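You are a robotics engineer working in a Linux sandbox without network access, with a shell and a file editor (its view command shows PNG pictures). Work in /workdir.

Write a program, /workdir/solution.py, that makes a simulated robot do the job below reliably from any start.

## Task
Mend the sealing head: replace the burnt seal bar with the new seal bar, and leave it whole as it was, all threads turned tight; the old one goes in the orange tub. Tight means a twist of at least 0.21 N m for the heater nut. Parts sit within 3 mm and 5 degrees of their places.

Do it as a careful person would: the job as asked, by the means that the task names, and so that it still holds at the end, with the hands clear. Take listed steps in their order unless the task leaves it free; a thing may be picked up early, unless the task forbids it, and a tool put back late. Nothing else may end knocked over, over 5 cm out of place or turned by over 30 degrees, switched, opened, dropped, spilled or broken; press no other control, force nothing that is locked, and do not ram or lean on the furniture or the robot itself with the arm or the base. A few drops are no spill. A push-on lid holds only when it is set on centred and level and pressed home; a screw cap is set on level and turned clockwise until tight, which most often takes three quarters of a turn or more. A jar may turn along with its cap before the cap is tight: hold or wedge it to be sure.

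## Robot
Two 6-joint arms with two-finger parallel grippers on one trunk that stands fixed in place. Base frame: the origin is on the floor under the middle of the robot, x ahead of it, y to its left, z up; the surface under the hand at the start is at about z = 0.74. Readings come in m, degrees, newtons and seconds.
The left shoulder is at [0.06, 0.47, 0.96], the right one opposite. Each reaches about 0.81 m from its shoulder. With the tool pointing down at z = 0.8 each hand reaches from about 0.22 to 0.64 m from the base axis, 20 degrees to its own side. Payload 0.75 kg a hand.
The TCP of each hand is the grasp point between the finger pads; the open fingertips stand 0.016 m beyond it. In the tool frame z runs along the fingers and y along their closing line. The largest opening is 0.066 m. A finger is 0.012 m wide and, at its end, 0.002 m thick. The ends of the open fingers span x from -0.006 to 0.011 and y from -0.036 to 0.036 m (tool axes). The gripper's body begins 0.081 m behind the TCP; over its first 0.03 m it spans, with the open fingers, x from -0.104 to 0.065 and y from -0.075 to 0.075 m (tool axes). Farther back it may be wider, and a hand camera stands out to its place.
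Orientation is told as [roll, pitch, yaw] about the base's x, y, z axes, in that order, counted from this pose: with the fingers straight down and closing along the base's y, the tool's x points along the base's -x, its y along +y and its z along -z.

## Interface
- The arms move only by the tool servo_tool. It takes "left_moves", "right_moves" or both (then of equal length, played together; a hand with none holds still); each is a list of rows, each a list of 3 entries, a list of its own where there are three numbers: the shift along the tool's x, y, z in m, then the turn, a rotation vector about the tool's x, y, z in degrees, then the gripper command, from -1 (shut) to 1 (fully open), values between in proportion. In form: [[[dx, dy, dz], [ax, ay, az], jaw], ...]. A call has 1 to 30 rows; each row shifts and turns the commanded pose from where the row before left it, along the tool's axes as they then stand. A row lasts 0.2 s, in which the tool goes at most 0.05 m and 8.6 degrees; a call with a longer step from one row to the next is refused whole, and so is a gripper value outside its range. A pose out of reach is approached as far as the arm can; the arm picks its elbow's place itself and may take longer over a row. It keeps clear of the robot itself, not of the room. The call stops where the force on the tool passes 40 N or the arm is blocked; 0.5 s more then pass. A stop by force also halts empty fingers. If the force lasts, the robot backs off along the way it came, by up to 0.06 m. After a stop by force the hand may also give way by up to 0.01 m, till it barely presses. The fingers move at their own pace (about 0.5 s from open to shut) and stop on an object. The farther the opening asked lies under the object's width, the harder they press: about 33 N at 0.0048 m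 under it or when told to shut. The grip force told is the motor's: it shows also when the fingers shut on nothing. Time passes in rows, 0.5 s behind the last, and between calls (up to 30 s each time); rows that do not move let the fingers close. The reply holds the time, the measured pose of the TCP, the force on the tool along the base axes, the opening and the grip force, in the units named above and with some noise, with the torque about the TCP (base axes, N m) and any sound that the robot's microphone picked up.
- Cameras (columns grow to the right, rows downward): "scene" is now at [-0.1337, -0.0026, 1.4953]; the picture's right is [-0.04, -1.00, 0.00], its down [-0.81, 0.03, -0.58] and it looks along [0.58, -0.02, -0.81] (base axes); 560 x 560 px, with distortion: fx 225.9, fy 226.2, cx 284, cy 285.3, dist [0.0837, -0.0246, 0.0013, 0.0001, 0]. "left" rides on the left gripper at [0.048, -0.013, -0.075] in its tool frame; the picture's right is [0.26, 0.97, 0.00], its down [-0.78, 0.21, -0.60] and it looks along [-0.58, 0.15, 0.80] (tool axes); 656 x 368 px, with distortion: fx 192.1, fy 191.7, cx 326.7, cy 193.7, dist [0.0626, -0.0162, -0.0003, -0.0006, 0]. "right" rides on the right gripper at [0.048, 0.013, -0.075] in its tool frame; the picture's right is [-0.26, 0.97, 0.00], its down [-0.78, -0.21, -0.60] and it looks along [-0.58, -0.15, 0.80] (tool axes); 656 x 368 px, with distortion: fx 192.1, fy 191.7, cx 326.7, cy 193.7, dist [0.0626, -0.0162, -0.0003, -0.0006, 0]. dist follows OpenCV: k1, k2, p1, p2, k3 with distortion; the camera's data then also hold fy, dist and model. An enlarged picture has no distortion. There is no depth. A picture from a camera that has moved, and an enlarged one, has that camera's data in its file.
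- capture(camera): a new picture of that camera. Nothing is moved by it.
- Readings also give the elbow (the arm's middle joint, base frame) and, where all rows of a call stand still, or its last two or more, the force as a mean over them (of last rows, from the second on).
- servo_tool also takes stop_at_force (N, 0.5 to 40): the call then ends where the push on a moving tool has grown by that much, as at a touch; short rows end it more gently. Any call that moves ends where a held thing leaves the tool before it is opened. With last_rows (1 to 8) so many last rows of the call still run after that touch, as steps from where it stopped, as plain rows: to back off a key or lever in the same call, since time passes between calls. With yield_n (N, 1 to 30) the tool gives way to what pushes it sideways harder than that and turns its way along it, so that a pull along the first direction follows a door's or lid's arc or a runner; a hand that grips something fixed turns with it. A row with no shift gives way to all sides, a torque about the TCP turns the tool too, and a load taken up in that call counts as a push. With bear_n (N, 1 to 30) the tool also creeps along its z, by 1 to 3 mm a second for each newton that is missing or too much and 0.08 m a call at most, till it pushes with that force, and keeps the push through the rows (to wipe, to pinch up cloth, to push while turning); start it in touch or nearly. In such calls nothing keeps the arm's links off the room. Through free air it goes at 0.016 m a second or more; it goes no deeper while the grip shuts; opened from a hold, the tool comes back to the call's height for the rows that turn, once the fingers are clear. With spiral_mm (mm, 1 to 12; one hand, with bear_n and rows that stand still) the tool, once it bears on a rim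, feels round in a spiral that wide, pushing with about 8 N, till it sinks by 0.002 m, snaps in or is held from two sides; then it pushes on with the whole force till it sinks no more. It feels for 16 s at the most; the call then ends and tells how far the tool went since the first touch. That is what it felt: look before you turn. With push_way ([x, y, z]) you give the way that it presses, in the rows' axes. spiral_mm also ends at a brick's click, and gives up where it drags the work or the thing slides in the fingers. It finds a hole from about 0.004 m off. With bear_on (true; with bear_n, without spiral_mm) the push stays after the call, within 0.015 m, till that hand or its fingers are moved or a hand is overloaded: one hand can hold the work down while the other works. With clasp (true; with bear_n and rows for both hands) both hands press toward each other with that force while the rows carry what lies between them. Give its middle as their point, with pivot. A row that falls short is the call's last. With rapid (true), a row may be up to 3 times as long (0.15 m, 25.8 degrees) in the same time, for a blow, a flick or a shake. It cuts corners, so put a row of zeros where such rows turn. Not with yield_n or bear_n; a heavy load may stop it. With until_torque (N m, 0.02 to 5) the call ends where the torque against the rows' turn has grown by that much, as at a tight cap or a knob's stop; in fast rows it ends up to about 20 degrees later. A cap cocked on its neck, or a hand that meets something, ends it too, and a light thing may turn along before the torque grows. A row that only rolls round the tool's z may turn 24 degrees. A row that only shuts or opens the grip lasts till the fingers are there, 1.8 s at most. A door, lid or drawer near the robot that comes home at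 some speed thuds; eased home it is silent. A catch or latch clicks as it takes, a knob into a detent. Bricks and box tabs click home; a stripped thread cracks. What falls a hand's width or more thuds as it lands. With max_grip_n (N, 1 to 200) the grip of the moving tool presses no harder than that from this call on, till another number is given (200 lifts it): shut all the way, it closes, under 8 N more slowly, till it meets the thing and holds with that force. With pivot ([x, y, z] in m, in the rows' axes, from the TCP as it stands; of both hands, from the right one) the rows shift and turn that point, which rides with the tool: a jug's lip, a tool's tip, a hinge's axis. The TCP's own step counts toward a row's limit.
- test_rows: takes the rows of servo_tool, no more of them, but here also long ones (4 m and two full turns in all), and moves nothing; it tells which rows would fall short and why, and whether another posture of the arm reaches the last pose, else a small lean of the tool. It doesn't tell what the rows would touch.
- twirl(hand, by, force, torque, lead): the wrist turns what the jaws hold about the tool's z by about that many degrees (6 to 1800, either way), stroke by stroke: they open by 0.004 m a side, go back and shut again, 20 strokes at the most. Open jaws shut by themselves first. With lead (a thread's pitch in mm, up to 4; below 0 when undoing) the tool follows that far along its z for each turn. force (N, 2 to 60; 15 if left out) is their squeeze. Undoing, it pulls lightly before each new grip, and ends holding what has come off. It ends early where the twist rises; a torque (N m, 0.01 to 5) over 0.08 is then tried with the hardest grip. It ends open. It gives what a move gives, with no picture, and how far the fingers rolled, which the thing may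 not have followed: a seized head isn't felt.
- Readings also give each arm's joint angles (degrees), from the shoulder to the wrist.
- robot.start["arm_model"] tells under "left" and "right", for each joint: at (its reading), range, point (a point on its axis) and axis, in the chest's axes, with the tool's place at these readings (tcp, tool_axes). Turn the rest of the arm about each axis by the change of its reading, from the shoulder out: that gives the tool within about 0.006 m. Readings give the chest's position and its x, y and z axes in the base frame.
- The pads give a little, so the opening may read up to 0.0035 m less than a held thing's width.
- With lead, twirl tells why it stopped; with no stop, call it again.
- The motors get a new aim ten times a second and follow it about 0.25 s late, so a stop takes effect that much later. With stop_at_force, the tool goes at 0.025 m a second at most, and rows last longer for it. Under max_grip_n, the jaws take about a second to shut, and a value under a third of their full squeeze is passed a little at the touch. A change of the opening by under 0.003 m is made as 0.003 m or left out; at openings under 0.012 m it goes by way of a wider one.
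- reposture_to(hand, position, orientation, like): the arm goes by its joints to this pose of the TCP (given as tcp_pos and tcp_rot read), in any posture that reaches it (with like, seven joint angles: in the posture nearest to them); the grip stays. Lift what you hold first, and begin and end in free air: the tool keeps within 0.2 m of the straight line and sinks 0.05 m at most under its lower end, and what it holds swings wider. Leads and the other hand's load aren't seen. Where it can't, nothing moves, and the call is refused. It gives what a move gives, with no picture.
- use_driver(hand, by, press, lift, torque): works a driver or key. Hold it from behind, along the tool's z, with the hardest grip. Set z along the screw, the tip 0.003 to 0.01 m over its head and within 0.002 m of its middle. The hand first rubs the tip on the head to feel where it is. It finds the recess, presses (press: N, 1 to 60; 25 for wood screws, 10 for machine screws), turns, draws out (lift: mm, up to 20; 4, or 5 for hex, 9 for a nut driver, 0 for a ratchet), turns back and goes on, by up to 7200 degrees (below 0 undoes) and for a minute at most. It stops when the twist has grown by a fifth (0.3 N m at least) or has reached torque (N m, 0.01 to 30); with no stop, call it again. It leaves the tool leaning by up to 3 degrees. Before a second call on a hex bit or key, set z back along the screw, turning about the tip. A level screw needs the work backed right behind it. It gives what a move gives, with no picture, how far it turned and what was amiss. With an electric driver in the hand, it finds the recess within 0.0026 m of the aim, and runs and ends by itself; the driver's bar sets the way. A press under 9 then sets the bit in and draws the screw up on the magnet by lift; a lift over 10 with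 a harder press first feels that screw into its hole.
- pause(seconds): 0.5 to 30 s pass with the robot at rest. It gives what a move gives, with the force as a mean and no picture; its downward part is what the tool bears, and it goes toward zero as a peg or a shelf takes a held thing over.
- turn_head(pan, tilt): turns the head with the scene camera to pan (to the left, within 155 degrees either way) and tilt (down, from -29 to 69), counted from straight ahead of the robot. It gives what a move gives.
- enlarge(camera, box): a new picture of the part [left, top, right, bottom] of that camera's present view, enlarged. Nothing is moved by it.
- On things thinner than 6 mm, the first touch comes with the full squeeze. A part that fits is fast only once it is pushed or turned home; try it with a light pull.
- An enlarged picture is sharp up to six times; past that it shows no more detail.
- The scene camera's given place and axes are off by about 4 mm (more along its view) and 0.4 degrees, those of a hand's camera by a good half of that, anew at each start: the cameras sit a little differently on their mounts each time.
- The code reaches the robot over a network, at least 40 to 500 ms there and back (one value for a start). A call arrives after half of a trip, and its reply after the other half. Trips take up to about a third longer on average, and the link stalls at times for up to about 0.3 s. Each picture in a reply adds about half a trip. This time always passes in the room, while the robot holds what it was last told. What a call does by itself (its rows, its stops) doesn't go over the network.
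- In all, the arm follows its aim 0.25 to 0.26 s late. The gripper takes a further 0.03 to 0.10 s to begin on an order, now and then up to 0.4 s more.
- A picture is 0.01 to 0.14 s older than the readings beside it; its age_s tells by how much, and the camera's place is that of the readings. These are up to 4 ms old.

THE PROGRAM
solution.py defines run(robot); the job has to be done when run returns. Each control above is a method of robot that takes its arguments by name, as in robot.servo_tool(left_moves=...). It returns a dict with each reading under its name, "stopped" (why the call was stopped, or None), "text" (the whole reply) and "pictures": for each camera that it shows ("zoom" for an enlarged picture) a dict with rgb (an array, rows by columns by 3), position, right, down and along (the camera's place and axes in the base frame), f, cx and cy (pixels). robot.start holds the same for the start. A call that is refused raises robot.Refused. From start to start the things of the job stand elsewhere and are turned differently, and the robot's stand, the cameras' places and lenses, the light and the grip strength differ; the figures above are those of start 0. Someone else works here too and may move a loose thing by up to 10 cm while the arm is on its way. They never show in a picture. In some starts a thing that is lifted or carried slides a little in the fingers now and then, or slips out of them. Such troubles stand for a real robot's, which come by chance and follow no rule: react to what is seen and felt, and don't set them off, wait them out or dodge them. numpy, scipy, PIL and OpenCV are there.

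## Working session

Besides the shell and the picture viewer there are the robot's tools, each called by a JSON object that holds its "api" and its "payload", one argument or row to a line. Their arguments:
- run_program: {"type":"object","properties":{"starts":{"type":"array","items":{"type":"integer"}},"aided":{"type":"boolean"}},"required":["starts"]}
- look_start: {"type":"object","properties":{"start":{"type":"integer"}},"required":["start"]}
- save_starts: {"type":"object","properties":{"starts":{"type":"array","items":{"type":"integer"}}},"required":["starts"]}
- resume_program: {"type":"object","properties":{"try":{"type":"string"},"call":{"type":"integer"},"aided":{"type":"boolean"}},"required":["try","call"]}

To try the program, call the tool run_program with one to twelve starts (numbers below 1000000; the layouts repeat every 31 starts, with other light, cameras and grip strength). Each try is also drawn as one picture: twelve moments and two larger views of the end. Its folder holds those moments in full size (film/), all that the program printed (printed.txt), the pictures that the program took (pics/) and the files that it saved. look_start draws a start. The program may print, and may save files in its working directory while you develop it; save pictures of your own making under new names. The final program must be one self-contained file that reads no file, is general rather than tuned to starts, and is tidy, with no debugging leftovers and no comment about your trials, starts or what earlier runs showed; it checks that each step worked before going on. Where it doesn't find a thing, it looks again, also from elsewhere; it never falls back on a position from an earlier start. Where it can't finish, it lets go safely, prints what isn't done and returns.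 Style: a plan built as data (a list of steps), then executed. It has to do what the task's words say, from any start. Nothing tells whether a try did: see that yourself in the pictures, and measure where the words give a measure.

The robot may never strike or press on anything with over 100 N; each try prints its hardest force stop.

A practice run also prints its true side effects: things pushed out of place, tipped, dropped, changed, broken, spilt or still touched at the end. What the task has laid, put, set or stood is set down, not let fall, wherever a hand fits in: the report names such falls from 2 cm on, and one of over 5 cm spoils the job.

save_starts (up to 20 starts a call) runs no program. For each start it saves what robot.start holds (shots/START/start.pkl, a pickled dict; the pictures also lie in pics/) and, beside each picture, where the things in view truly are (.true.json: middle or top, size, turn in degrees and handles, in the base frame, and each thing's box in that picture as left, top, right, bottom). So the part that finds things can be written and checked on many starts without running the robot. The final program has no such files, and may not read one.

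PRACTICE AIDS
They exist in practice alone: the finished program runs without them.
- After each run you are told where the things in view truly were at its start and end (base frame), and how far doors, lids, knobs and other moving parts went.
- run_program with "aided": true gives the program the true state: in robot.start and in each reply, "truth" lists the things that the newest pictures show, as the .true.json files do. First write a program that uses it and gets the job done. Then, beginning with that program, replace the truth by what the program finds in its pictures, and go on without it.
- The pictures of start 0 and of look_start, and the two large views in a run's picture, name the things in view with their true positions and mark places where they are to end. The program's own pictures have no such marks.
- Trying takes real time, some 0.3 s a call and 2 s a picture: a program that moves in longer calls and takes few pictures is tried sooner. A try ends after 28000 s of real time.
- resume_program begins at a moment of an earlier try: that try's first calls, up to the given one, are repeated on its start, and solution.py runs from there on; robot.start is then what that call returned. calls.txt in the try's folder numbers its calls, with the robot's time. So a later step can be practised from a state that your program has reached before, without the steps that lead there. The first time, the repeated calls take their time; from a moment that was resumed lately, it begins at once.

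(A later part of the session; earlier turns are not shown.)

```bash
cd /workdir; cat src/c_sight.py src/d_shapes.py
```

```text
# ---------------------------------------------------------------- outlines in pictures

SMALL_TWISTS = np.array([0, -4, 4]) * DEG


class View:
    """A picture with its camera."""

    def __init__(self, picture):
        self.rgb = np.asarray(picture["rgb"])
        self.size = np.array(self.rgb.shape[1::-1])
        axes = np.array([picture["right"], picture["down"], picture["along"]]).T
        self.pose = pose(picture["position"], turn(rotvec(axes)))
        self.f = np.array([picture["f"], picture.get("fy") or picture["f"]])
        self.centre = np.array([picture["cx"], picture["cy"]])
        self.dist = picture.get("dist")
        self.channels = {}
        self.screens = []         # solids, in the camera's frame, that stand in the way

    def shrink(self, factor):
        size = np.round(self.size * factor).astype(int)
        self.rgb = cv2.resize(self.rgb, tuple(map(int, size)), interpolation=cv2.INTER_AREA)
        self.f, self.centre = self.f * size / self.size, (self.centre + 0.5) * size / self.size - 0.5
        self.size = size

    def pixels(self, points):
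        """Where points given in the camera's frame show."""
        n = points[..., :2] / np.maximum(points[..., 2:], 1e-3)
        if self.dist is not None:
            r = np.minimum((n * n).sum(-1, keepdims=True), 4.5)
            n = n * (1 + r * (self.dist[0] + r * self.dist[1]))
        return n * self.f + self.centre

    def channel(self, name):
        """A measure of colour that drops where a thing of that colour ends; "any" has three that change."""
        if name not in self.channels:
            r, g, b = cv2.split(cv2.GaussianBlur(self.rgb.astype(np.float32) / 255, (0, 0), 0.8))
            total = r + g + b + 0.2
            self.channels[name] = np.dstack({
                "red": lambda: [3 * (r - g) / total],
                "not red": lambda: [3 * (g - r) / total],
                "yellow": lambda: [4 * (np.minimum(r, g) - b) / total],
                "warm": lambda: [2 * (r - b) / total],
                "not green": lambda: [6 * ((r + b) / 2 - g) / total],
                "dark": lambda: [-0.7 * np.log(total)],
                "any": lambda: [0.7 * np.log(total), 2 * (r - g) / total, 2 * (b - g) / total],
            }[name]())
        return self.channels[name]


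def sample(image, uv):
    uv = uv.astype(np.float32)
    return np.atleast_3d(cv2.remap(image, uv[..., 0], uv[..., 1], cv2.INTER_LINEAR, borderMode=cv2.BORDER_REPLICATE))


def size_of(change):
    return change[..., 0] if change.shape[-1] == 1 else norm(change)


class Solid:
    """A convex piece of a thing. Its outline is sought in a colour channel, if it names one."""

    def __init__(self, points, channel=None, weight=1.0, opaque=True, keep=None, loose=False):
        self.points, self.channel, self.weight = np.asarray(points, float), channel, weight
        self.keep, self.loose = keep, loose
        self.planes = np.unique(ConvexHull(self.points).equations.round(7), axis=0) if opaque else None

    def depth(self, points):
        """How deep inside it the deepest of these points lies."""
        return -(points @ self.planes[:, :3].T + self.planes[:, 3]).max(1).min()

    def hides(self, eye, points):
        normals, distances = self.planes[:, :3], self.planes[:, 3] - 0.0007
        slope = (points - eye) @ normals.T
        with np.errstate(divide="ignore", invalid="ignore"):
            t = -(normals @ eye + distances) / slope
        enter, leave = np.where(slope < 0, t, -np.inf).max(1), np.where(slope > 0, t, np.inf).min(1)
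        return (enter < leave) & (enter < 1 - 0.003 / norm(points - eye)) & (leave > 0)


def placed(solids, T, seen=False):
    """The solids at another pose; unless `seen`, they only hide things."""
    return [Solid(apply(T, s.points), s.channel if seen else None, s.weight, s.planes is not None, loose=s.loose)
            for s in solids if seen or s.planes is not None]


def corners_of(solids):
    return np.vstack([solid.points for solid in solids])


def outline(view, M, solids, spacing):
    """For each solid: the visible points of its outline, their pixels, outward normals and worths.

    Points on long sides are worth less, so that corners and screws get their say.
    """
    eye, found = inv(M)[:3, 3], []
    for solid in solids:
        X = apply(M, solid.points)
        if solid.channel is None or X[:, 2].min() < 0.005:
            continue
        flat = X[:, :2] / X[:, 2:] * view.f
        a = cv2.convexHull(flat.astype(np.float32), returnPoints=False).ravel()
        b = np.roll(a, -1)
        lengths = norm(flat[b] - flat[a])
        run = np.r_[0, np.cumsum(lengths)]
        count = int(np.clip(run[-1] / spacing, 8, 400))
        along = (np.arange(count) + 0.5) / count * run[-1]
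        k = np.searchsorted(run, along) - 1
        share = ((along - run[k]) / lengths[k])[:, None]
        points = solid.points[a[k]] * (1 - share) + solid.points[b[k]] * share
        normals = (flat[b[k]] - flat[a[k]])[:, ::-1] * [1, -1] / lengths[k, None]
        uv = view.pixels(apply(M, points))
        visible = ((uv > 4) & (uv < view.size - 5)).all(1)
        if solid.keep:
            visible &= solid.keep(points)
        for other in solids:
            if other is not solid and other.planes is not None and visible.any():
                visible[visible] = ~other.hides(eye, points[visible])
        for screen in view.screens:
            visible &= ~screen.hides(np.zeros(3), apply(M, points))
        if visible.any():
            side = np.round(np.arctan2(*normals[visible].T) / (45 * DEG)).astype(int) % 8
            worth = solid.weight * np.minimum(1, np.sqrt(25 / spacing / np.bincount(side)[side]))
            found.append((solid, points[visible], uv[visible], normals[visible], worth))
    return found


def edges(image, uv, normals, reach):
    """The offset and the strength of the best drop along each normal."""
    step, half = (0.5, 3) if reach < 8 else (1.0, 2)
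    s = np.arange(-reach - 3, reach + 3.01, step)
    line, tangents = uv[:, None] + s[:, None] * normals[:, None], normals[:, None, ::-1] * [-1, 1]
    profile = sum(sample(image, line + side * tangents) for side in (-1.5, 0, 1.5)) / 3
    drop, s = size_of(profile[:, :-2 * half] - profile[:, 2 * half:]), s[half:-half]
    i = np.clip((drop * np.exp(-0.5 * (s / reach) ** 2)).argmax(1), 1, len(s) - 2)
    a, b, c = (drop[np.arange(len(drop)), i + k] for k in (-1, 0, 1))
    peak = np.clip(0.5 * (a - c) / np.minimum(a - 2 * b + c, -1e-6), -1, 1)
    return s[i] + peak * step, np.where((b >= a) & (b >= c), b, 0)


def fit(view, T, solids, slack, reaches=(12, 6, 3, 3), start=None):
    """The pose near T at which the solids' outlines lie on edges, and the share that does.

    `slack` is how far the pose may be off, along and about the thing's own axes. Three more numbers
    tell how far the loose solids may be shifted and turned on the others.
    """
    M, prior, x = inv(view.pose) @ T, np.diag(1 / np.square(slack)), np.zeros(len(slack))
    if start is not None:
        x[:3], x[3:6] = (inv(T) @ start)[:3, 3], rotvec(inv(T) @ start)

    def pixels(x, points, loose):
        if len(x) > 6:
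            points = np.where(loose, apply(level(x[6], x[7], 0, x[8]), points), points)
        return view.pixels(apply(M @ pose(x[:3], turn(x[3:6])), points))

    for reach in reaches:
        found = outline(view, M @ pose(x[:3], turn(x[3:6])), solids, 5.0)
        if not found:
            return T, 0.0
        points, normals, worth = (np.concatenate([f[k] for f in found]) for k in (1, 3, 4))
        loose = np.concatenate([np.full((len(p), 1), s.loose) for s, p, *_ in found])
        offset, strength = np.hstack([edges(view.channel(s.channel), pixels(x, p, s.loose), n, reach)
                                      for s, p, _, n, _ in found])
        trust = worth * np.clip((strength - 0.06) / 0.12, 0, 1)
        targets = pixels(x, points, loose) + offset[:, None] * normals

        def misses(x):
            return ((pixels(x, points, loose) - targets) * normals).sum(1)

        for k in range(4):
            miss = misses(x)
            J = np.array([misses(x + 1e-6 * e) - miss for e in np.eye(len(x))]).T / 1e-6
            scale = max(0.7, reach / (2 + 1.5 * k))
            w = trust / (1 + (miss / scale) ** 2) ** 2 / (3 * scale) ** 2
            x = x - np.linalg.solve(J.T @ (J * w[:, None]) + prior, J.T @ (w * miss) + prior @ x)
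    return T @ pose(x[:3], turn(x[3:6])), float(trust[np.abs(misses(x)) < 1.5].sum() / max(worth.sum(), 15))


def support(view, T, solids):
    """What speaks for the solids lying at T: the outline that shows, less some of what is missing."""
    total = 0.0
    for solid, _, uv, normals, worth in outline(view, inv(view.pose) @ T, solids, 3.0):
        offset, strength = edges(view.channel(solid.channel), uv, normals, 3)
        total += worth @ (np.clip((strength - 0.04) / 0.1, 0, 1) * (np.abs(offset) < 1.5) - 0.3)
    return total


def guesses(view, T, solids, spread, twists, count=4):
    """The best poses among those with the thing shifted across the view and turned on its foot."""
    reach = spread * view.f[0]
    step = max(1.5, reach / 22)
    shifts = np.stack(np.meshgrid(*[np.arange(-reach, reach + 0.01, step)] * 2), -1)
    slopes, peaks = {}, []
    for twist in twists:
        M = inv(view.pose) @ T @ level(0, 0, 0, twist)
        score = np.zeros(shifts.shape[:2], np.float32)
        for solid, points, uv, normals, worth in outline(view, M, solids, 8.0):
            if solid.channel not in slopes:
                soft = cv2.GaussianBlur(view.channel(solid.channel), (0, 0), step)
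                slopes[solid.channel] = [cv2.Sobel(soft, -1, 1 - k, k, scale=-step / 3.2) for k in (0, 1)]
            places = uv[:, None] + shifts.reshape(-1, 2) * M[2, 3] / apply(M, points)[:, None, 2:]
            drop = sum(sample(slopes[solid.channel][k], places) * normals[:, k, None, None] for k in (0, 1))
            score += (worth @ (np.clip(size_of(drop), -0.1, 0.3) - 0.1)).reshape(score.shape)
        tops = np.argwhere(score >= cv2.dilate(score, np.ones((5, 5))))
        peaks += [(score[i, j], shifts[i, j], M) for i, j in tops]
    peaks.sort(key=lambda peak: -peak[0])
    return [view.pose @ pose(np.r_[shift / view.f * M[2, 3], 0]) @ M for _, shift, M in peaks[:count]]


def best(results):
    return max(results, key=lambda result: result[1])


def search(view, T, solids, slack, spread, twists=(0,), count=4):
    """The best fit within `spread`, as an angle seen from the camera, of the pose T."""
    return best(fit(view, T, solids, slack, start=S) for S in [T] + guesses(view, T, solids, spread, twists, count))


# ---------------------------------------------------------------- shapes
# Each thing's frame lies in the middle of its underside, with x along it and z up.

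def box(half_x, ys, zs, chamfer=0.0):
    lo, hi = np.array([-half_x, ys[0], zs[0]]), np.array([half_x, ys[1], zs[1] + 1e-5])
    signs = np.array([[a, b, c] for a in (-1, 1) for b in (-1, 1) for c in (-1, 1)])
    return np.vstack([(lo + hi) / 2 + signs * ((hi - lo) / 2 - chamfer * (1 - axis))
                      for axis in np.eye(3)[:3 if chamfer else 1]])


def ring(x, y, radius, zs, n=16):
    a = np.arange(n) * 2 * np.pi / n
    return np.vstack([np.c_[x + radius * np.cos(a), y + radius * np.sin(a), np.full(n, z)] for z in zs])


def mark(points, channel, weight=1.0):
    return Solid(points, channel, weight, opaque=False)


def fingers(width):
    """The corners of both fingers in the tool's frame, from the tips back."""
    rows = [(0.016, -0.0021, 0.0077, 0.0, 0.002), (-0.02, -0.0155, 0.0143, 0.0036, 0.019),
            (-0.06, -0.03, 0.025, 0.0036, 0.035)]
    points = np.array([[x, y + width / 2, z] for z, *xy in rows for x in xy[:2] for y in xy[2:]])
    return np.array([points * [1, side, 1] for side in (-1, 1)])


BODY = np.array([[x, y, -0.081] for x in np.linspace(-0.104, 0.065, 8) for y in np.linspace(-0.075, 0.075, 6)])


def hand(width):
    """Points all over the fingers and the front of the gripper's body."""
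    return np.vstack([zoom(fingers(width).reshape(2, 3, 4, 3), (1, 4, 1, 1), order=1).reshape(-1, 3), BODY])


def fingertips(width):
    return [Solid(finger[:8], "dark", opaque=False, keep=lambda p: p[:, 2] > -0.016) for finger in fingers(width)]


def screws(xs, y, z, radius, channel, weight=1.0):
    return [mark(ring(x, y, radius, [z], 12), channel, weight) for x in xs]


def flats(half_x, half_y, zs, weight=1.0):
    return [mark(box(half_x, (-half_y, half_y), (z, z)), "any", weight) for z in zs]


def bar(channel):
    return [Solid(box(0.0293, (-0.0118, 0.0118), (0.0008, 0.0194), 0.0004), channel),
            *flats(0.029, 0.0115, [0.0196]), *screws((-0.018, 0.018), 0, 0.0199, 0.0024, "any")]


def ribbed_bar(channel, contrast):
    return [Solid(box(0.0296, (-0.0118, 0.0118), (0.003, 0.0197), 0.0006), channel),
            *[Solid(box(0.0285, ys, (0, 0.003)), "any", 0.5 * contrast) for ys in ((-0.0105, -0.008), (0.008, 0.0105))],
            *flats(0.0293, 0.0115, (0.0033, 0.0196), 0.6 * contrast),
            *screws((-0.018, 0.018), 0, 0.0199, 0.0024, "any", 3 * contrast)]


STUD_X, STUD_TOP = 0.0541, 0.076
CARRIER = [
    Solid(box(0.085, (-0.048, 0.048), (0, 0.0195))),
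    mark(box(0.086, (-0.0485, 0.0485), (0.0197, 0.0197)), "not green", 0.15),
    mark(box(0.04, (-0.0411, -0.0315), (0.0221, 0.0221)), "yellow"),
    Solid(box(0.021, (0.034, 0.046), (0.022, 0.031))),
    *screws((-0.014, 0, 0.014), 0.0398, 0.0311, 0.0023, "yellow"),
    *[Solid(ring(x, 0, 0.0038, [0.022, 0.0755], 8)) for x in (-STUD_X, STUD_X)],
    *[mark(ring(x, 0, 0.003, [STUD_TOP]), "any", 2.0) for x in (-STUD_X, STUD_X)],
]
POCKET = [Solid(box(half_x, ys, (0.022, 0.0288), 0.001) + [side * x, 0, 0], "red", 0.6)
          for side in (-1, 1) for x, half_x, ys in [(0.02315, 0.00785, (0.0131, 0.0172)),
                                                    (0.02315, 0.00785, (-0.0172, -0.0131)),
                                                    (0.03375, 0.00275, (-0.0172, 0.0172))]]
BLOCK = [
    Solid(box(0.07, (-0.0147, 0.0147), (-0.0007, 0.0184)), "red"),
    Solid(box(0.0305, (-0.0114, 0.0114), (0.018, 0.0265), 0.002), "not red", 0.5),
    *screws((-0.02, 0.02), 0, 0.0269, 0.0026, "yellow"),
    *screws((-STUD_X, STUD_X), 0, 0.0184, 0.0048, "not red"),
]
for piece in BLOCK:
    piece.loose = True
PLAY = [0.0008, 0.0008, 0.8 * DEG]       # of the block on its studs
WHOLE_BLOCK = [
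    Solid(box(0.07, (-0.0147, 0.0147), (0, 0.0184)), "red", 0.5), *flats(0.07, 0.0147, (0, 0.0184), 0.5),
    Solid(box(0.0305, (-0.0114, 0.0114), (0.018, 0.0265), 0.001), "any"), *BLOCK[2:4],
    *[hole for z in (0, 0.0184) for hole in screws((-STUD_X, STUD_X), 0, z, 0.0048, "any")],
]
NUT = [
    Solid(ring(0, 0, 0.0149, [0.006, 0.018], 24), "any", 0.4), Solid(ring(0, 0, 0.0087, [0, 0.006]), "any", 0.5),
    *[mark(ring(0, 0, radius, [z], 24), "any", weight)
      for radius, z, weight in ((0.0149, 0.018, 1), (0.0149, 0.006, 1), (0.0042, 0.018, 2), (0.0045, 0, 2))],
]
RIM = np.vstack([ring(x, y, 0.01, [0.035]) for x in (-0.065, 0.065) for y in (-0.045, 0.045)])
TUB = [mark(RIM, "warm"), mark(RIM, "any", 0.5),
       *[Solid(box(half_x, (y - half_y, y + half_y), (0.003, 0.034)) + [x, 0, 0]) for side in (-1, 1)
         for x, y, half_x, half_y in [(side * 0.073, 0, 0.001, 0.045), (0, side * 0.053, 0.065, 0.001)]]]
DECK = Solid(box(0.18, (-0.7, 0.7), (0.7, 0.845)))       # of the robot, in the base frame


def gold(light, red, blue):
    return (blue < -0.08) & (red > -0.06) & (red < -0.7 * blue)


def orange(light, red, blue):
    return (red > 0.1) & (blue < -0.4 * red) & (red > -0.6 * blue) & (light > 0.1)


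def scarlet(light, red, blue):
    return (red > 0.35) & (blue > -0.4 * red)


def brown(light, red, blue):
    return (light < 0.1) & (red > 0.03) & (blue < 0)


def steel(light, red, blue):
    return (light > 0.2) & (np.hypot(red, blue) < 0.15)


def painted(light, red, blue):
    return scarlet(light, red, blue) | gold(light, red, blue) & (blue < -0.2)


@dataclass(eq=False)
class Thing:
    """Something on the table, and what is known of it."""
    name: str
    solids: list
    colour: object                # tells its colour in the map
    length: float                 # half its length
    patch: float                  # half the width of its coloured patch
    repeats: int                  # how often its shape repeats in a full turn
    rating: float = 0.5           # the least rating at which it counts as found
    alone: bool = True            # small, so that free ground shows around it
    width: float = 0.0            # between the fingers
    height: float = 0.02
    details: list = None          # its solids with all that tells which way up it lies
    faces: tuple = (0, 90, 180)   # the rolls, in degrees, at which it may lie on flat ground
    uprights: int = 1             # how many of the ways up in a full roll will do
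    grip: float = 0.0             # height of the grasp point over its underside
    seat: tuple = (0, 0, 0)       # its place in the head
    entry: float = 0.0            # the height over its seat at which it first meets the head
    thread: float = 0.0           # the last part of that height, which it is screwed down
    close_fit: bool = False       # it has next to no play in its seat
    rise: float = 0.0             # how far it now stands over its seat
    to_go: float = 0.0            # the angle by which it is yet to be run down
    fitted: bool = False          # in the head, as against lying at `pose`
    pose: np.ndarray = None       # as if it lay level
    lean: np.ndarray = field(default_factory=lambda: np.eye(4))     # from there to how it truly lies
    before: np.ndarray = None     # while it is carried or lost: the map's colours from before that

    def place(self, T):
        middle = np.array([0, 0, self.height / 2])
        self.pose = level(*apply(T, middle) - middle, yaw_of(T))
        self.lean = inv(self.pose) @ T

    def shape(self, T):
        """What is to be seen of it at T."""
        return placed(self.details if self.fallen() else self.solids, T, seen=True)

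    def fallen(self):
        return tilt_of(self.lean) > 20 * DEG

    def slant(self, T):
        """The roll that has to be undone to stand it up from T; upside down, it counts as above 0."""
        return (wrap(roll_of(T) * self.uprights - 45 * DEG) + 45 * DEG) / self.uprights

    def corners(self, T):
        return apply(T, corners_of(self.solids))

    def lowest(self, T):
        return self.corners(T)[:, 2].min()

    def twists(self, most=180):
        """The turns of up to so many degrees at which it looks different."""
        return np.array([a for a in range(-most, most + 1, 10) if -180 < a * self.repeats <= 180]) * DEG

    def lies_at(self, T):
        return (self.pose is not None and norm(T[:2, 3] - self.pose[:2, 3]) < 0.025
                and abs(wrap((yaw_of(T) - yaw_of(self.pose)) * self.repeats)) < 12 * DEG * self.repeats)


def make_things():
    nut = dict(solids=NUT, details=NUT, colour=steel, length=0.0145, patch=0.008, repeats=36, rating=0.9, width=0.0284,
               height=0.018, faces=(0, 45, 90, 180), grip=0.02, entry=0.016, thread=0.007, fitted=True)
    seal = dict(length=0.03, patch=0.008, repeats=2, width=0.0234, grip=0.024, seat=(0, 0, 0.022), entry=0.007,
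                close_fit=True)
    return {thing.name: thing for thing in (
        Thing("head", CARRIER, painted, 0.085, 0.012, 1, alone=False),
        Thing("tub", TUB, orange, 0.075, 0.03, 2, alone=False),
        Thing("heater block", BLOCK, scarlet, 0.07, 0.008, 2, width=0.0294, height=0.026, details=WHOLE_BLOCK,
              grip=0.021, seat=(0, 0, 0.042), entry=0.034, fitted=True),
        Thing("burnt bar", bar("dark"), brown, details=ribbed_bar("dark", 0.5), uprights=4, fitted=True, **seal),
        Thing("new bar", bar("yellow"), gold, details=ribbed_bar("yellow", 1), **seal),
        Thing("left nut", seat=(-STUD_X, 0, 0.06), **nut),
        Thing("right nut", seat=(STUD_X, 0, 0.06), **nut))}
```

```bash
cd /workdir; cat src/e_survey.py src/f_job.py
```

```text
# ---------------------------------------------------------------- the table from above

def disc(cells):
    return cv2.getStructuringElement(cv2.MORPH_ELLIPSE, (cells, cells))


class Survey:
    """A map of the table, made of three enlarged pictures of the scene camera."""
    CELL, FAR, LEFT = 0.002, 0.74, 0.56
    STRIPS = np.array([-0.36, 0.0, 0.36])

    def __init__(self, views):
        self.views = views
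        y, x = np.meshgrid(np.arange(self.LEFT, -self.LEFT, -self.CELL), np.arange(self.FAR, 0.16, -self.CELL))
        self.points = np.dstack([x, y, np.full_like(x, TABLE)])
        colour = np.choose(np.abs(y[..., None] - self.STRIPS).argmin(-1)[..., None], [
            sample(view.channel("any"), view.pixels(apply(inv(view.pose), self.points))) for view in views])
        self.colour = colour = cv2.GaussianBlur(colour, (0, 0), 1.0)
        tint = -colour[..., 1:].mean(-1)
        usual = np.median(tint[tint > 0.06])
        green = (tint > 0.3 * usual) & (colour[..., 1] < -0.1 * usual)
        self.green = cv2.morphologyEx(green.astype(np.uint8), cv2.MORPH_OPEN, disc(5))
        self.top = cv2.fillConvexPoly(np.zeros_like(self.green), cv2.convexHull(cv2.findNonZero(self.green)), 1)
        slope = norm(np.dstack(np.gradient(colour * [0.5, 1, 1], axis=(0, 1))))
        even = cv2.morphologyEx(((slope < 0.012) & (self.green < self.top)).astype(np.uint8), cv2.MORPH_OPEN, disc(5))
        _, labels, stats, _ = cv2.connectedComponentsWithStats(even)
        board = even & (stats[labels, cv2.CC_STAT_AREA] > 0.03 / self.CELL ** 2)
        self.ground = self.green | board

    def distances(self, mask):
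        return cv2.distanceTransform(np.pad(mask, 1), cv2.DIST_L2, 5)[1:-1, 1:-1] * self.CELL

    def cells(self, points):
        return ([self.LEFT, self.FAR] - np.asarray(points)[..., 1::-1]) / self.CELL

    def read(self, layer, points):
        return sample(layer, self.cells(points))[..., 0]

    def view_of(self, T):
        return self.views[np.abs(T[1, 3] - self.STRIPS).argmin()]

    def along_rays(self, points, z):
        """The points at height z that the scene camera sees in the same place."""
        eye = self.views[0].pose[:3, 3]
        return eye + (points - eye) * (z - eye[2]) / (points[..., 2:] - eye[2])

    def blurred(self, mask, width):
        return cv2.GaussianBlur(mask.astype(np.float32), (0, 0), width / self.CELL)

    def cover(self, points):
        """The cells that a thing with these corners hides, with a margin."""
        hull = cv2.convexHull(self.cells(self.along_rays(points, TABLE)).astype(np.int32))
        return cv2.dilate(cv2.fillConvexPoly(np.zeros_like(self.top), hull, 1), disc(13)) > 0

    def patches(self, thing, skipped):
        """For each cell: how much of the thing's colour lies about it."""
        share = self.blurred(thing.colour(*cv2.split(self.colour)) & (self.ground < self.top) & ~skipped, thing.patch)
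        return share * (self.blurred(self.ground, 0.03) > 0.3) if thing.alone else share

    def changes(self, thing, skipped):
        """For each cell: how much has changed about it since the thing was lost, above all to its colour."""
        changed = (norm(self.colour - thing.before) > 0.12) & (self.ground < self.top) & ~skipped
        changed = cv2.morphologyEx(changed.astype(np.uint8), cv2.MORPH_OPEN, disc(3))
        return self.blurred(changed * (0.5 + 0.5 * thing.colour(*cv2.split(self.colour))), thing.patch)

    def refine(self, T, solids):
        """The best pose on the table close to T, and the share of the outline that shows there."""
        T, score = search(self.view_of(T), T, solids, [0.01, 0.01, 0.001, 0.01, 0.01, 0.3], 0.015, SMALL_TWISTS, 2)
        return level(*T[:2, 3], TABLE, yaw_of(T)), score

    def find(self, thing, solids, patches):
        """The poses at which a thing may lie, and their ratings: its outline is tried on the best patches."""
        found = []
        places = self.along_rays(self.points, TABLE + corners_of(solids)[:, 2].max() / 2)
        for _ in range(6):
            peak = np.unravel_index(patches.argmax(), patches.shape)
            if patches[peak] < 0.12:
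                break
            T = level(*places[peak][:2], TABLE)
            rough = [level(*self.along_rays(guess[:3, 3], TABLE), yaw_of(guess))
                     for guess in guesses(self.view_of(T), T, solids, 0.015 + 0.6 * thing.length, thing.twists())]
            T, score = best(self.refine(T, solids) for T in rough)
            if thing.repeats == 1:
                T, score = best([(T, score), self.refine(T @ level(0, 0, 0, np.pi), solids)])
            found.append((T, score + patches[peak] / 2))
            patches[norm(places - places[peak]) < 0.02 + thing.length] = 0
        return found

    def relief(self, solids, margin, floor):
        """For each cell: how high these solids reach over it or within a margin of it."""
        layer = np.full(self.top.shape, floor, np.float32)
        for points in sorted((solid.points for solid in solids), key=lambda points: points[:, 2].max()):
            cv2.fillConvexPoly(layer, cv2.convexHull(self.cells(points).round().astype(np.int32)), points[:, 2].max())
        return cv2.dilate(layer, disc(2 * round(margin / self.CELL) + 1))

    def depths(self, relief, points):
        """How far each of these points lies under the relief."""
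        return self.read(relief, points[None])[0] - points[:, 2]

    def clearance(self, corners):
        """How far each cell is from all that stands on the green, but for the thing with these corners."""
        return self.distances(self.green | (self.distances(self.top) < 0.01) | self.cover(corners))


# ---------------------------------------------------------------- looking

WORKPLACE = np.array([0.36, 0.0])
WIDE, NARROW = 0.17, 0.05


def grip_on(T, height, yaw=0.0):
    return T @ level(0, 0, height, yaw) @ pose(R=DOWN)


def rolled(degrees):
    return pose(R=turn([degrees * DEG, 0, 0]))


def way_it_lies(views, thing, spots, faces, taken):
    """A thing's pose, on one of these faces and near one of these spots but not a taken one; and its support."""
    middle = pose((0, 0, -thing.height / 2))
    solids, rough = placed(thing.details, middle, seen=True), []

    def merit(view, T):
        core = apply(inv(view.pose) @ T, 0.6 * corners_of(solids))
        buried = T[2, 3] < TABLE or max(screen.depth(core) for screen in view.screens) > 0.002
        return 0 if buried or norm(taken - T[:3, 3]).min() < 0.018 else support(view, T, solids)

    def judge(T):
        fits = [search(view, T, solids, [0.006] * 3 + [10 * DEG] * 3, 0.08, count=2)[0] for view in views]
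        scores = list(map(merit, views, fits))
        return fits[np.argmax(scores)], sum(scores)

    for view in views:
        found = []
        for face in faces:
            shape = placed(solids, rolled(face), seen=True)
            for spot, twist in product(spots, np.arange(0, 360 / (1 if face % 180 else thing.repeats), 30)):
                for guess in guesses(view, pose(spot), shape, 0.2, (twist + np.array([-10, 0, 10])) * DEG, 2):
                    T = fit(view, guess, shape, [0.015] * 3 + [20 * DEG] * 3)[0] @ rolled(face)
                    found.append((T, merit(view, T)))
        rough += [T for T, _ in sorted(found, key=lambda result: -result[1])[:4]]
    T, score = best(map(judge, rough))
    for _ in range(2):
        T, score = best([(T, score)] + [judge(T @ rolled(face)) for face in (0, 90, 180, -90)])
    return T @ middle, score


class Job:
    """The robot and what it knows of the table."""

    def __init__(self, robot):
        self.robot, self.reading = robot, robot.start
        self.arms = {side: Arm(self, side) for side in ("left", "right")}
        self.lens = View(robot.start["pictures"]["scene"])
        self.things = make_things()
        self.head, self.tub = self.things["head"], self.things["tub"]
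        self.chart, self.charted, self.clutter, self.home = None, False, False, None
        self.aspect = 15 * DEG

    def call(self, name, **arguments):
        reply = getattr(self.robot, name)(**arguments)
        if "left_tcp_pos" in reply:
            self.reading = reply
        return reply

    def enlarge(self, camera, lens, points, margin):
        uv = lens.pixels(apply(inv(lens.pose), points))
        lo = np.clip(uv.min(0) - margin, 0, lens.size - 30)
        hi = np.clip(uv.max(0) + margin, lo + 30, lens.size)
        reply = self.call("enlarge", camera=camera, box=[int(k) for k in (*lo, *hi)])
        return View(reply["pictures"]["zoom"])

    def solids(self, thing, doubtful=None):
        """A thing's shape; for the head, with the parts that are in it now, of which a doubtful one only hides."""
        if thing is not self.head:
            return thing.solids
        parts = [solid for part in self.things.values() if part.fitted for solid in placed(
            part.solids, raised(pose(part.seat), part.rise), seen=not part.close_fit and part is not doubtful)]
        return CARRIER + parts + ([] if self.things["heater block"].fitted else POCKET)

    def corners(self, thing):
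        return apply(thing.pose @ thing.lean, corners_of(self.solids(thing)))

    def others(self, thing):
        return [other for other in self.things.values() if other is not thing and other.pose is not None]

    def obstacles(self, thing, filled=False):
        """The solids of the deck and of all else that lies on the table; the tub may count as filled."""
        return [DECK] + [solid for other in self.others(thing)
                         for solid in placed(self.solids(other), other.pose @ other.lean, seen=filled)]

    def seat(self, part):
        return self.head.pose @ pose(part.seat)

    def place_of(self, thing):
        return raised(self.seat(thing), thing.rise) if thing.fitted else thing.pose

    def nearest_arm(self, *poses):
        return min(self.arms.values(), key=lambda arm: max(map(arm.distance, poses)))

    def stand_back(self, arm):
        """Take the hand to its own side, out of the scene camera's view and the other arm's way."""
        rest = grip_on(level(0.28, 0.44 * np.sign(arm.chain.shoulder[1]), TABLE), 0.21)
        T = arm.pose()
        if norm(T[:2, 3] - rest[:2, 3]) > 0.04 or T[2, 3] < rest[2, 3] - 0.04:
            if T[2, 3] < TABLE + 0.12:
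                arm.move(backed(T, TABLE + 0.13 - T[2, 3]), pace=0.015)
            arm.move(rest, pace=0.045)

    def make_way_for(self, arm):
        for other in self.arms.values():
            if other is not arm:
                self.stand_back(other)

    def survey(self):
        """Map the table, unless nothing has been moved since the last map."""
        if self.charted:
            return
        for arm in self.arms.values():
            self.stand_back(arm)
        self.chart = Survey([self.enlarge("scene", self.lens, box(0.29, (y - 0.2, y + 0.2), (TABLE, TABLE + 0.05))
                                          + [0.46, 0, 0], 4) for y in Survey.STRIPS])
        self.locate(self.head)
        self.locate(self.tub)
        self.charted = True

    def covered(self, things):
        return np.any([self.chart.cover(self.corners(thing)) for thing in things] + [self.chart.top < 0], 0)

    def lose(self, thing):
        """From now on the thing is to be sought where it was, and wherever the map has changed."""
        place = self.chart.cover(thing.corners(self.place_of(thing)))
        thing.before = np.where(place[..., None], np.inf, self.chart.colour)

    def locate(self, thing):
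        """Find a thing in the map. What a hand has measured stays, unless the thing has moved."""
        others, lost = self.others(thing), thing.before is not None
        if thing.fallen() and not lost:
            return
        patches = self.chart.patches(thing, self.covered(others) | self.clutter & thing.alone)
        if lost:
            patches = np.maximum(patches / 4, self.chart.changes(thing, self.covered(o for o in others if o.alone)))
        elif thing.pose is not None:
            patches *= norm(self.chart.points - thing.pose[:3, 3]) < 0.15 + thing.length
        found = self.chart.find(thing, self.solids(thing), patches)
        if not thing.alone and thing.pose is not None:
            found.append(self.chart.refine(thing.pose, self.solids(thing)))
        found = sorted(((thing.pose, rating + 0.15) if thing.lies_at(T) else (T, rating) for T, rating in found),
                       key=lambda result: -result[1])
        T = best([(thing.pose, thing.rating)] + found)[0]
        if thing.alone and (T is None or lost):
            self.seek(thing, [T for T, _ in found if self.nearest_arm(T).distance(T) < 0.7][:4] + self.blind_spots())
        elif T is None:
            raise Trouble(f"the {thing.name} is not to be seen", 2)
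        elif T is not thing.pose:
            thing.place(T)

    def blind_spots(self):
        """Where the map may fail to show a part: on or behind the head, and behind the robot's deck."""
        return ([self.head.pose @ pose((x, y, 0)) for x in (-0.05, 0.05) for y in (-0.04, 0.04)]
                + [level(0.205, y, TABLE) for y in sorted(np.linspace(-0.32, 0.32, 9), key=abs)])

    def seek(self, part, places):
        """Look for a part at these places with a hand camera, till it is plain enough to see."""
        results, self.aspect = [(None, 30)], -self.aspect
        for k, T in enumerate(places):
            if best(results)[1] < max(40, 60 - 2 * k):
                results.append(self.examine(part, apply(T, [0, 0, part.height / 2])))
        if best(results)[0] is None:
            raise Trouble(f"the {part.name} is not to be seen", len(places) // 4)
        part.place(best(results)[0])
        part.before = None

    def examine(self, part, place):
        """Look at a place of the map from three sides; by the head, the part may lie higher up and leaning."""
        by_head = self.near_head(place, 0.13)
        spots = self.chart.along_rays(place, TABLE + np.array([[0.015], [0.038], [0.07]])[:3 if by_head else 1])
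        arm, views = self.nearest_arm(pose(spots.mean(0))), []
        x, y, _ = spots.mean(0) - arm.chain.shoulder
        reach = np.clip(np.hypot(x, y), 0.28, 0.58)
        over = level(*arm.chain.shoulder[:2], TABLE, np.arctan2(y, x)) @ pose((reach, 0, 0))
        sides = np.array([90, 0, -90]) * DEG + self.aspect
        if place[0] < 0.27:       # the deck is in the way on one side
            sides = sides / 2 + np.pi - yaw_of(over)
        self.make_way_for(arm)
        arm.opening = 0.066
        arm.move(at_height(arm.pose(), max(arm.pose()[2, 3], TABLE + 0.11)))
        for side in sides:
            arm.move(grip_on(over, 0.12, side) @ pose((0.06, 0, 0)), pace=0.045)
            if by_head and (inv(arm.pose()) @ self.head.pose)[0, 3] < 0:
                with suppress(Trouble):
                    self.look_at_head(arm, WIDE)
            around = [Solid(ring(*spot[:2], part.length, [spot[2]]), "any", opaque=False) for spot in spots]
            views.append(self.picture(arm, np.eye(4), around, 0.22, self.obstacles(part)))
        taken = np.array([apply(self.place_of(other), [0, 0, other.height / 2]) for other in self.things.values()
                          if other.alone and other is not part and (other.fitted or other.pose is not None)])
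        return way_it_lies(views, part, spots, (0, 45, 90, 135, 180) if by_head else part.faces, taken)

    def near_head(self, point, distance=0.17):
        return norm(point[:2] - self.head.pose[:2, 3]) < distance

    def picture(self, arm, T, solids, spread, obstacles=()):
        """A hand camera's view of the solids at this pose, past obstacles and the part in that hand."""
        view = arm.view(apply(T, corners_of([solid for solid in solids if solid.channel])), 8 + 190 * spread)
        view.screens += placed(obstacles, inv(view.pose))
        if arm.load:
            view.screens += placed(arm.load.solids, inv(view.pose) @ arm.carried())
        return view

    def look_at(self, arm, thing, spread):
        """Measure a thing that lies loose."""
        solids, wide = placed(thing.details or thing.solids, thing.lean, seen=True), spread > NARROW
        slack = [0.02, 0.02, 0.01, 6 * DEG, 6 * DEG, 15 * DEG] if wide else [0.005] * 3 + [6 * DEG] * 3
        view = self.picture(arm, thing.pose, solids, spread)
        T, score = search(view, thing.pose, solids, slack, spread, thing.twists(10 * wide))
        if score < (0.45 if thing.thread and not thing.fallen() else 0.35):
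            self.lose(thing)
            raise Trouble(f"the {thing.name} is not where it was")
        thing.place(T @ thing.lean)

    def look_at_head(self, arm, spread, doubtful=None):
        """Measure the head. As it stands level on the table, it also shows the errors of the arm's readings."""
        old, tight = self.head.pose, arm.sighted
        solids = self.solids(self.head, doubtful)
        view = self.picture(arm, old, solids, spread)
        T, score = search(view, old, solids, [0.02, 0.02, 0.006, 2 * DEG, 2 * DEG, 10 * DEG] + PLAY, spread,
                          SMALL_TWISTS)
        if score < 0.5 or not tight:
            other, better = search(view, old, solids, [0.03, 0.03, 0.015, 6 * DEG, 6 * DEG, 15 * DEG] + PLAY, WIDE,
                                   np.arange(-8, 9, 4) * DEG)
            if better > score + 0.1 * tight - 0.05:
                T, score, tight = other, better, False
        if score < 0.35:
            raise Trouble("the head is not where it was")
        seen, q, before = inv(arm.pose()) @ T, arm.joints(), arm.offsets
        give = np.array([0.05, 0.05, 0.5] if arm.sighted else [0.007, 0.007, 0.5 * DEG])

        def head(x):
            return level(*(old[:2, 3] + x[6:8]), TABLE, yaw_of(old) + x[8])

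        def misses(x):
            return np.r_[gap(arm.chain.fk(q + x[:6]) @ seen, head(x)) / ([3e-4] * 3 + [0.004] * 3),
                         (x[:6] - before) / ((0.5 if tight else 2.5) * DEG), x[6:] / give]

        x = least_squares(misses, np.r_[before, 0, 0, 0]).x
        arm.offsets, arm.sighted, self.head.pose = x[:6], True, head(x)

    def look_at_seat(self, arm, part):
        """Measure how a part sits in the head: its pose against its seat."""
        self.look_at_head(arm, WIDE, part)
        seat, spread = self.place_of(part), 0.08
        slack = [0.001, 0.001, 0.008, DEG, DEG, DEG] if part.thread else [0.002, 0.002, 0.003] + [4 * DEG] * 3
        T, score = search(self.picture(arm, seat, part.solids, spread), seat, part.solids, slack, spread)
        if score < 0.35:
            raise Trouble(f"the {part.name} does not show in its place")
        return inv(self.seat(part)) @ T

    def look_at_load(self, arm):
        """Measure how the held part sits between the fingers."""
        tool, solids = arm.pose(), arm.load.shape(arm.held)
        view = arm.view(apply(tool, corners_of(solids)), 22)
        slack = [0.006, 0.002, 0.006, 0.4 * DEG, (4 if arm.load.thread else 8) * DEG, 0.4 * DEG]
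        T, score = search(view, tool, solids, slack, 0.08)
        for pitch in np.array([10, -10, 20, -20]) * DEG:
            if score < 0.55:
                T, score = best([(T, score), search(view, tool @ pose(R=turn([0, pitch, 0])), solids, slack, 0.08)])
        if score < 0.35:
            raise Trouble(f"the {arm.load.name} does not show in the hand")
        arm.held = inv(tool) @ T @ arm.held
```

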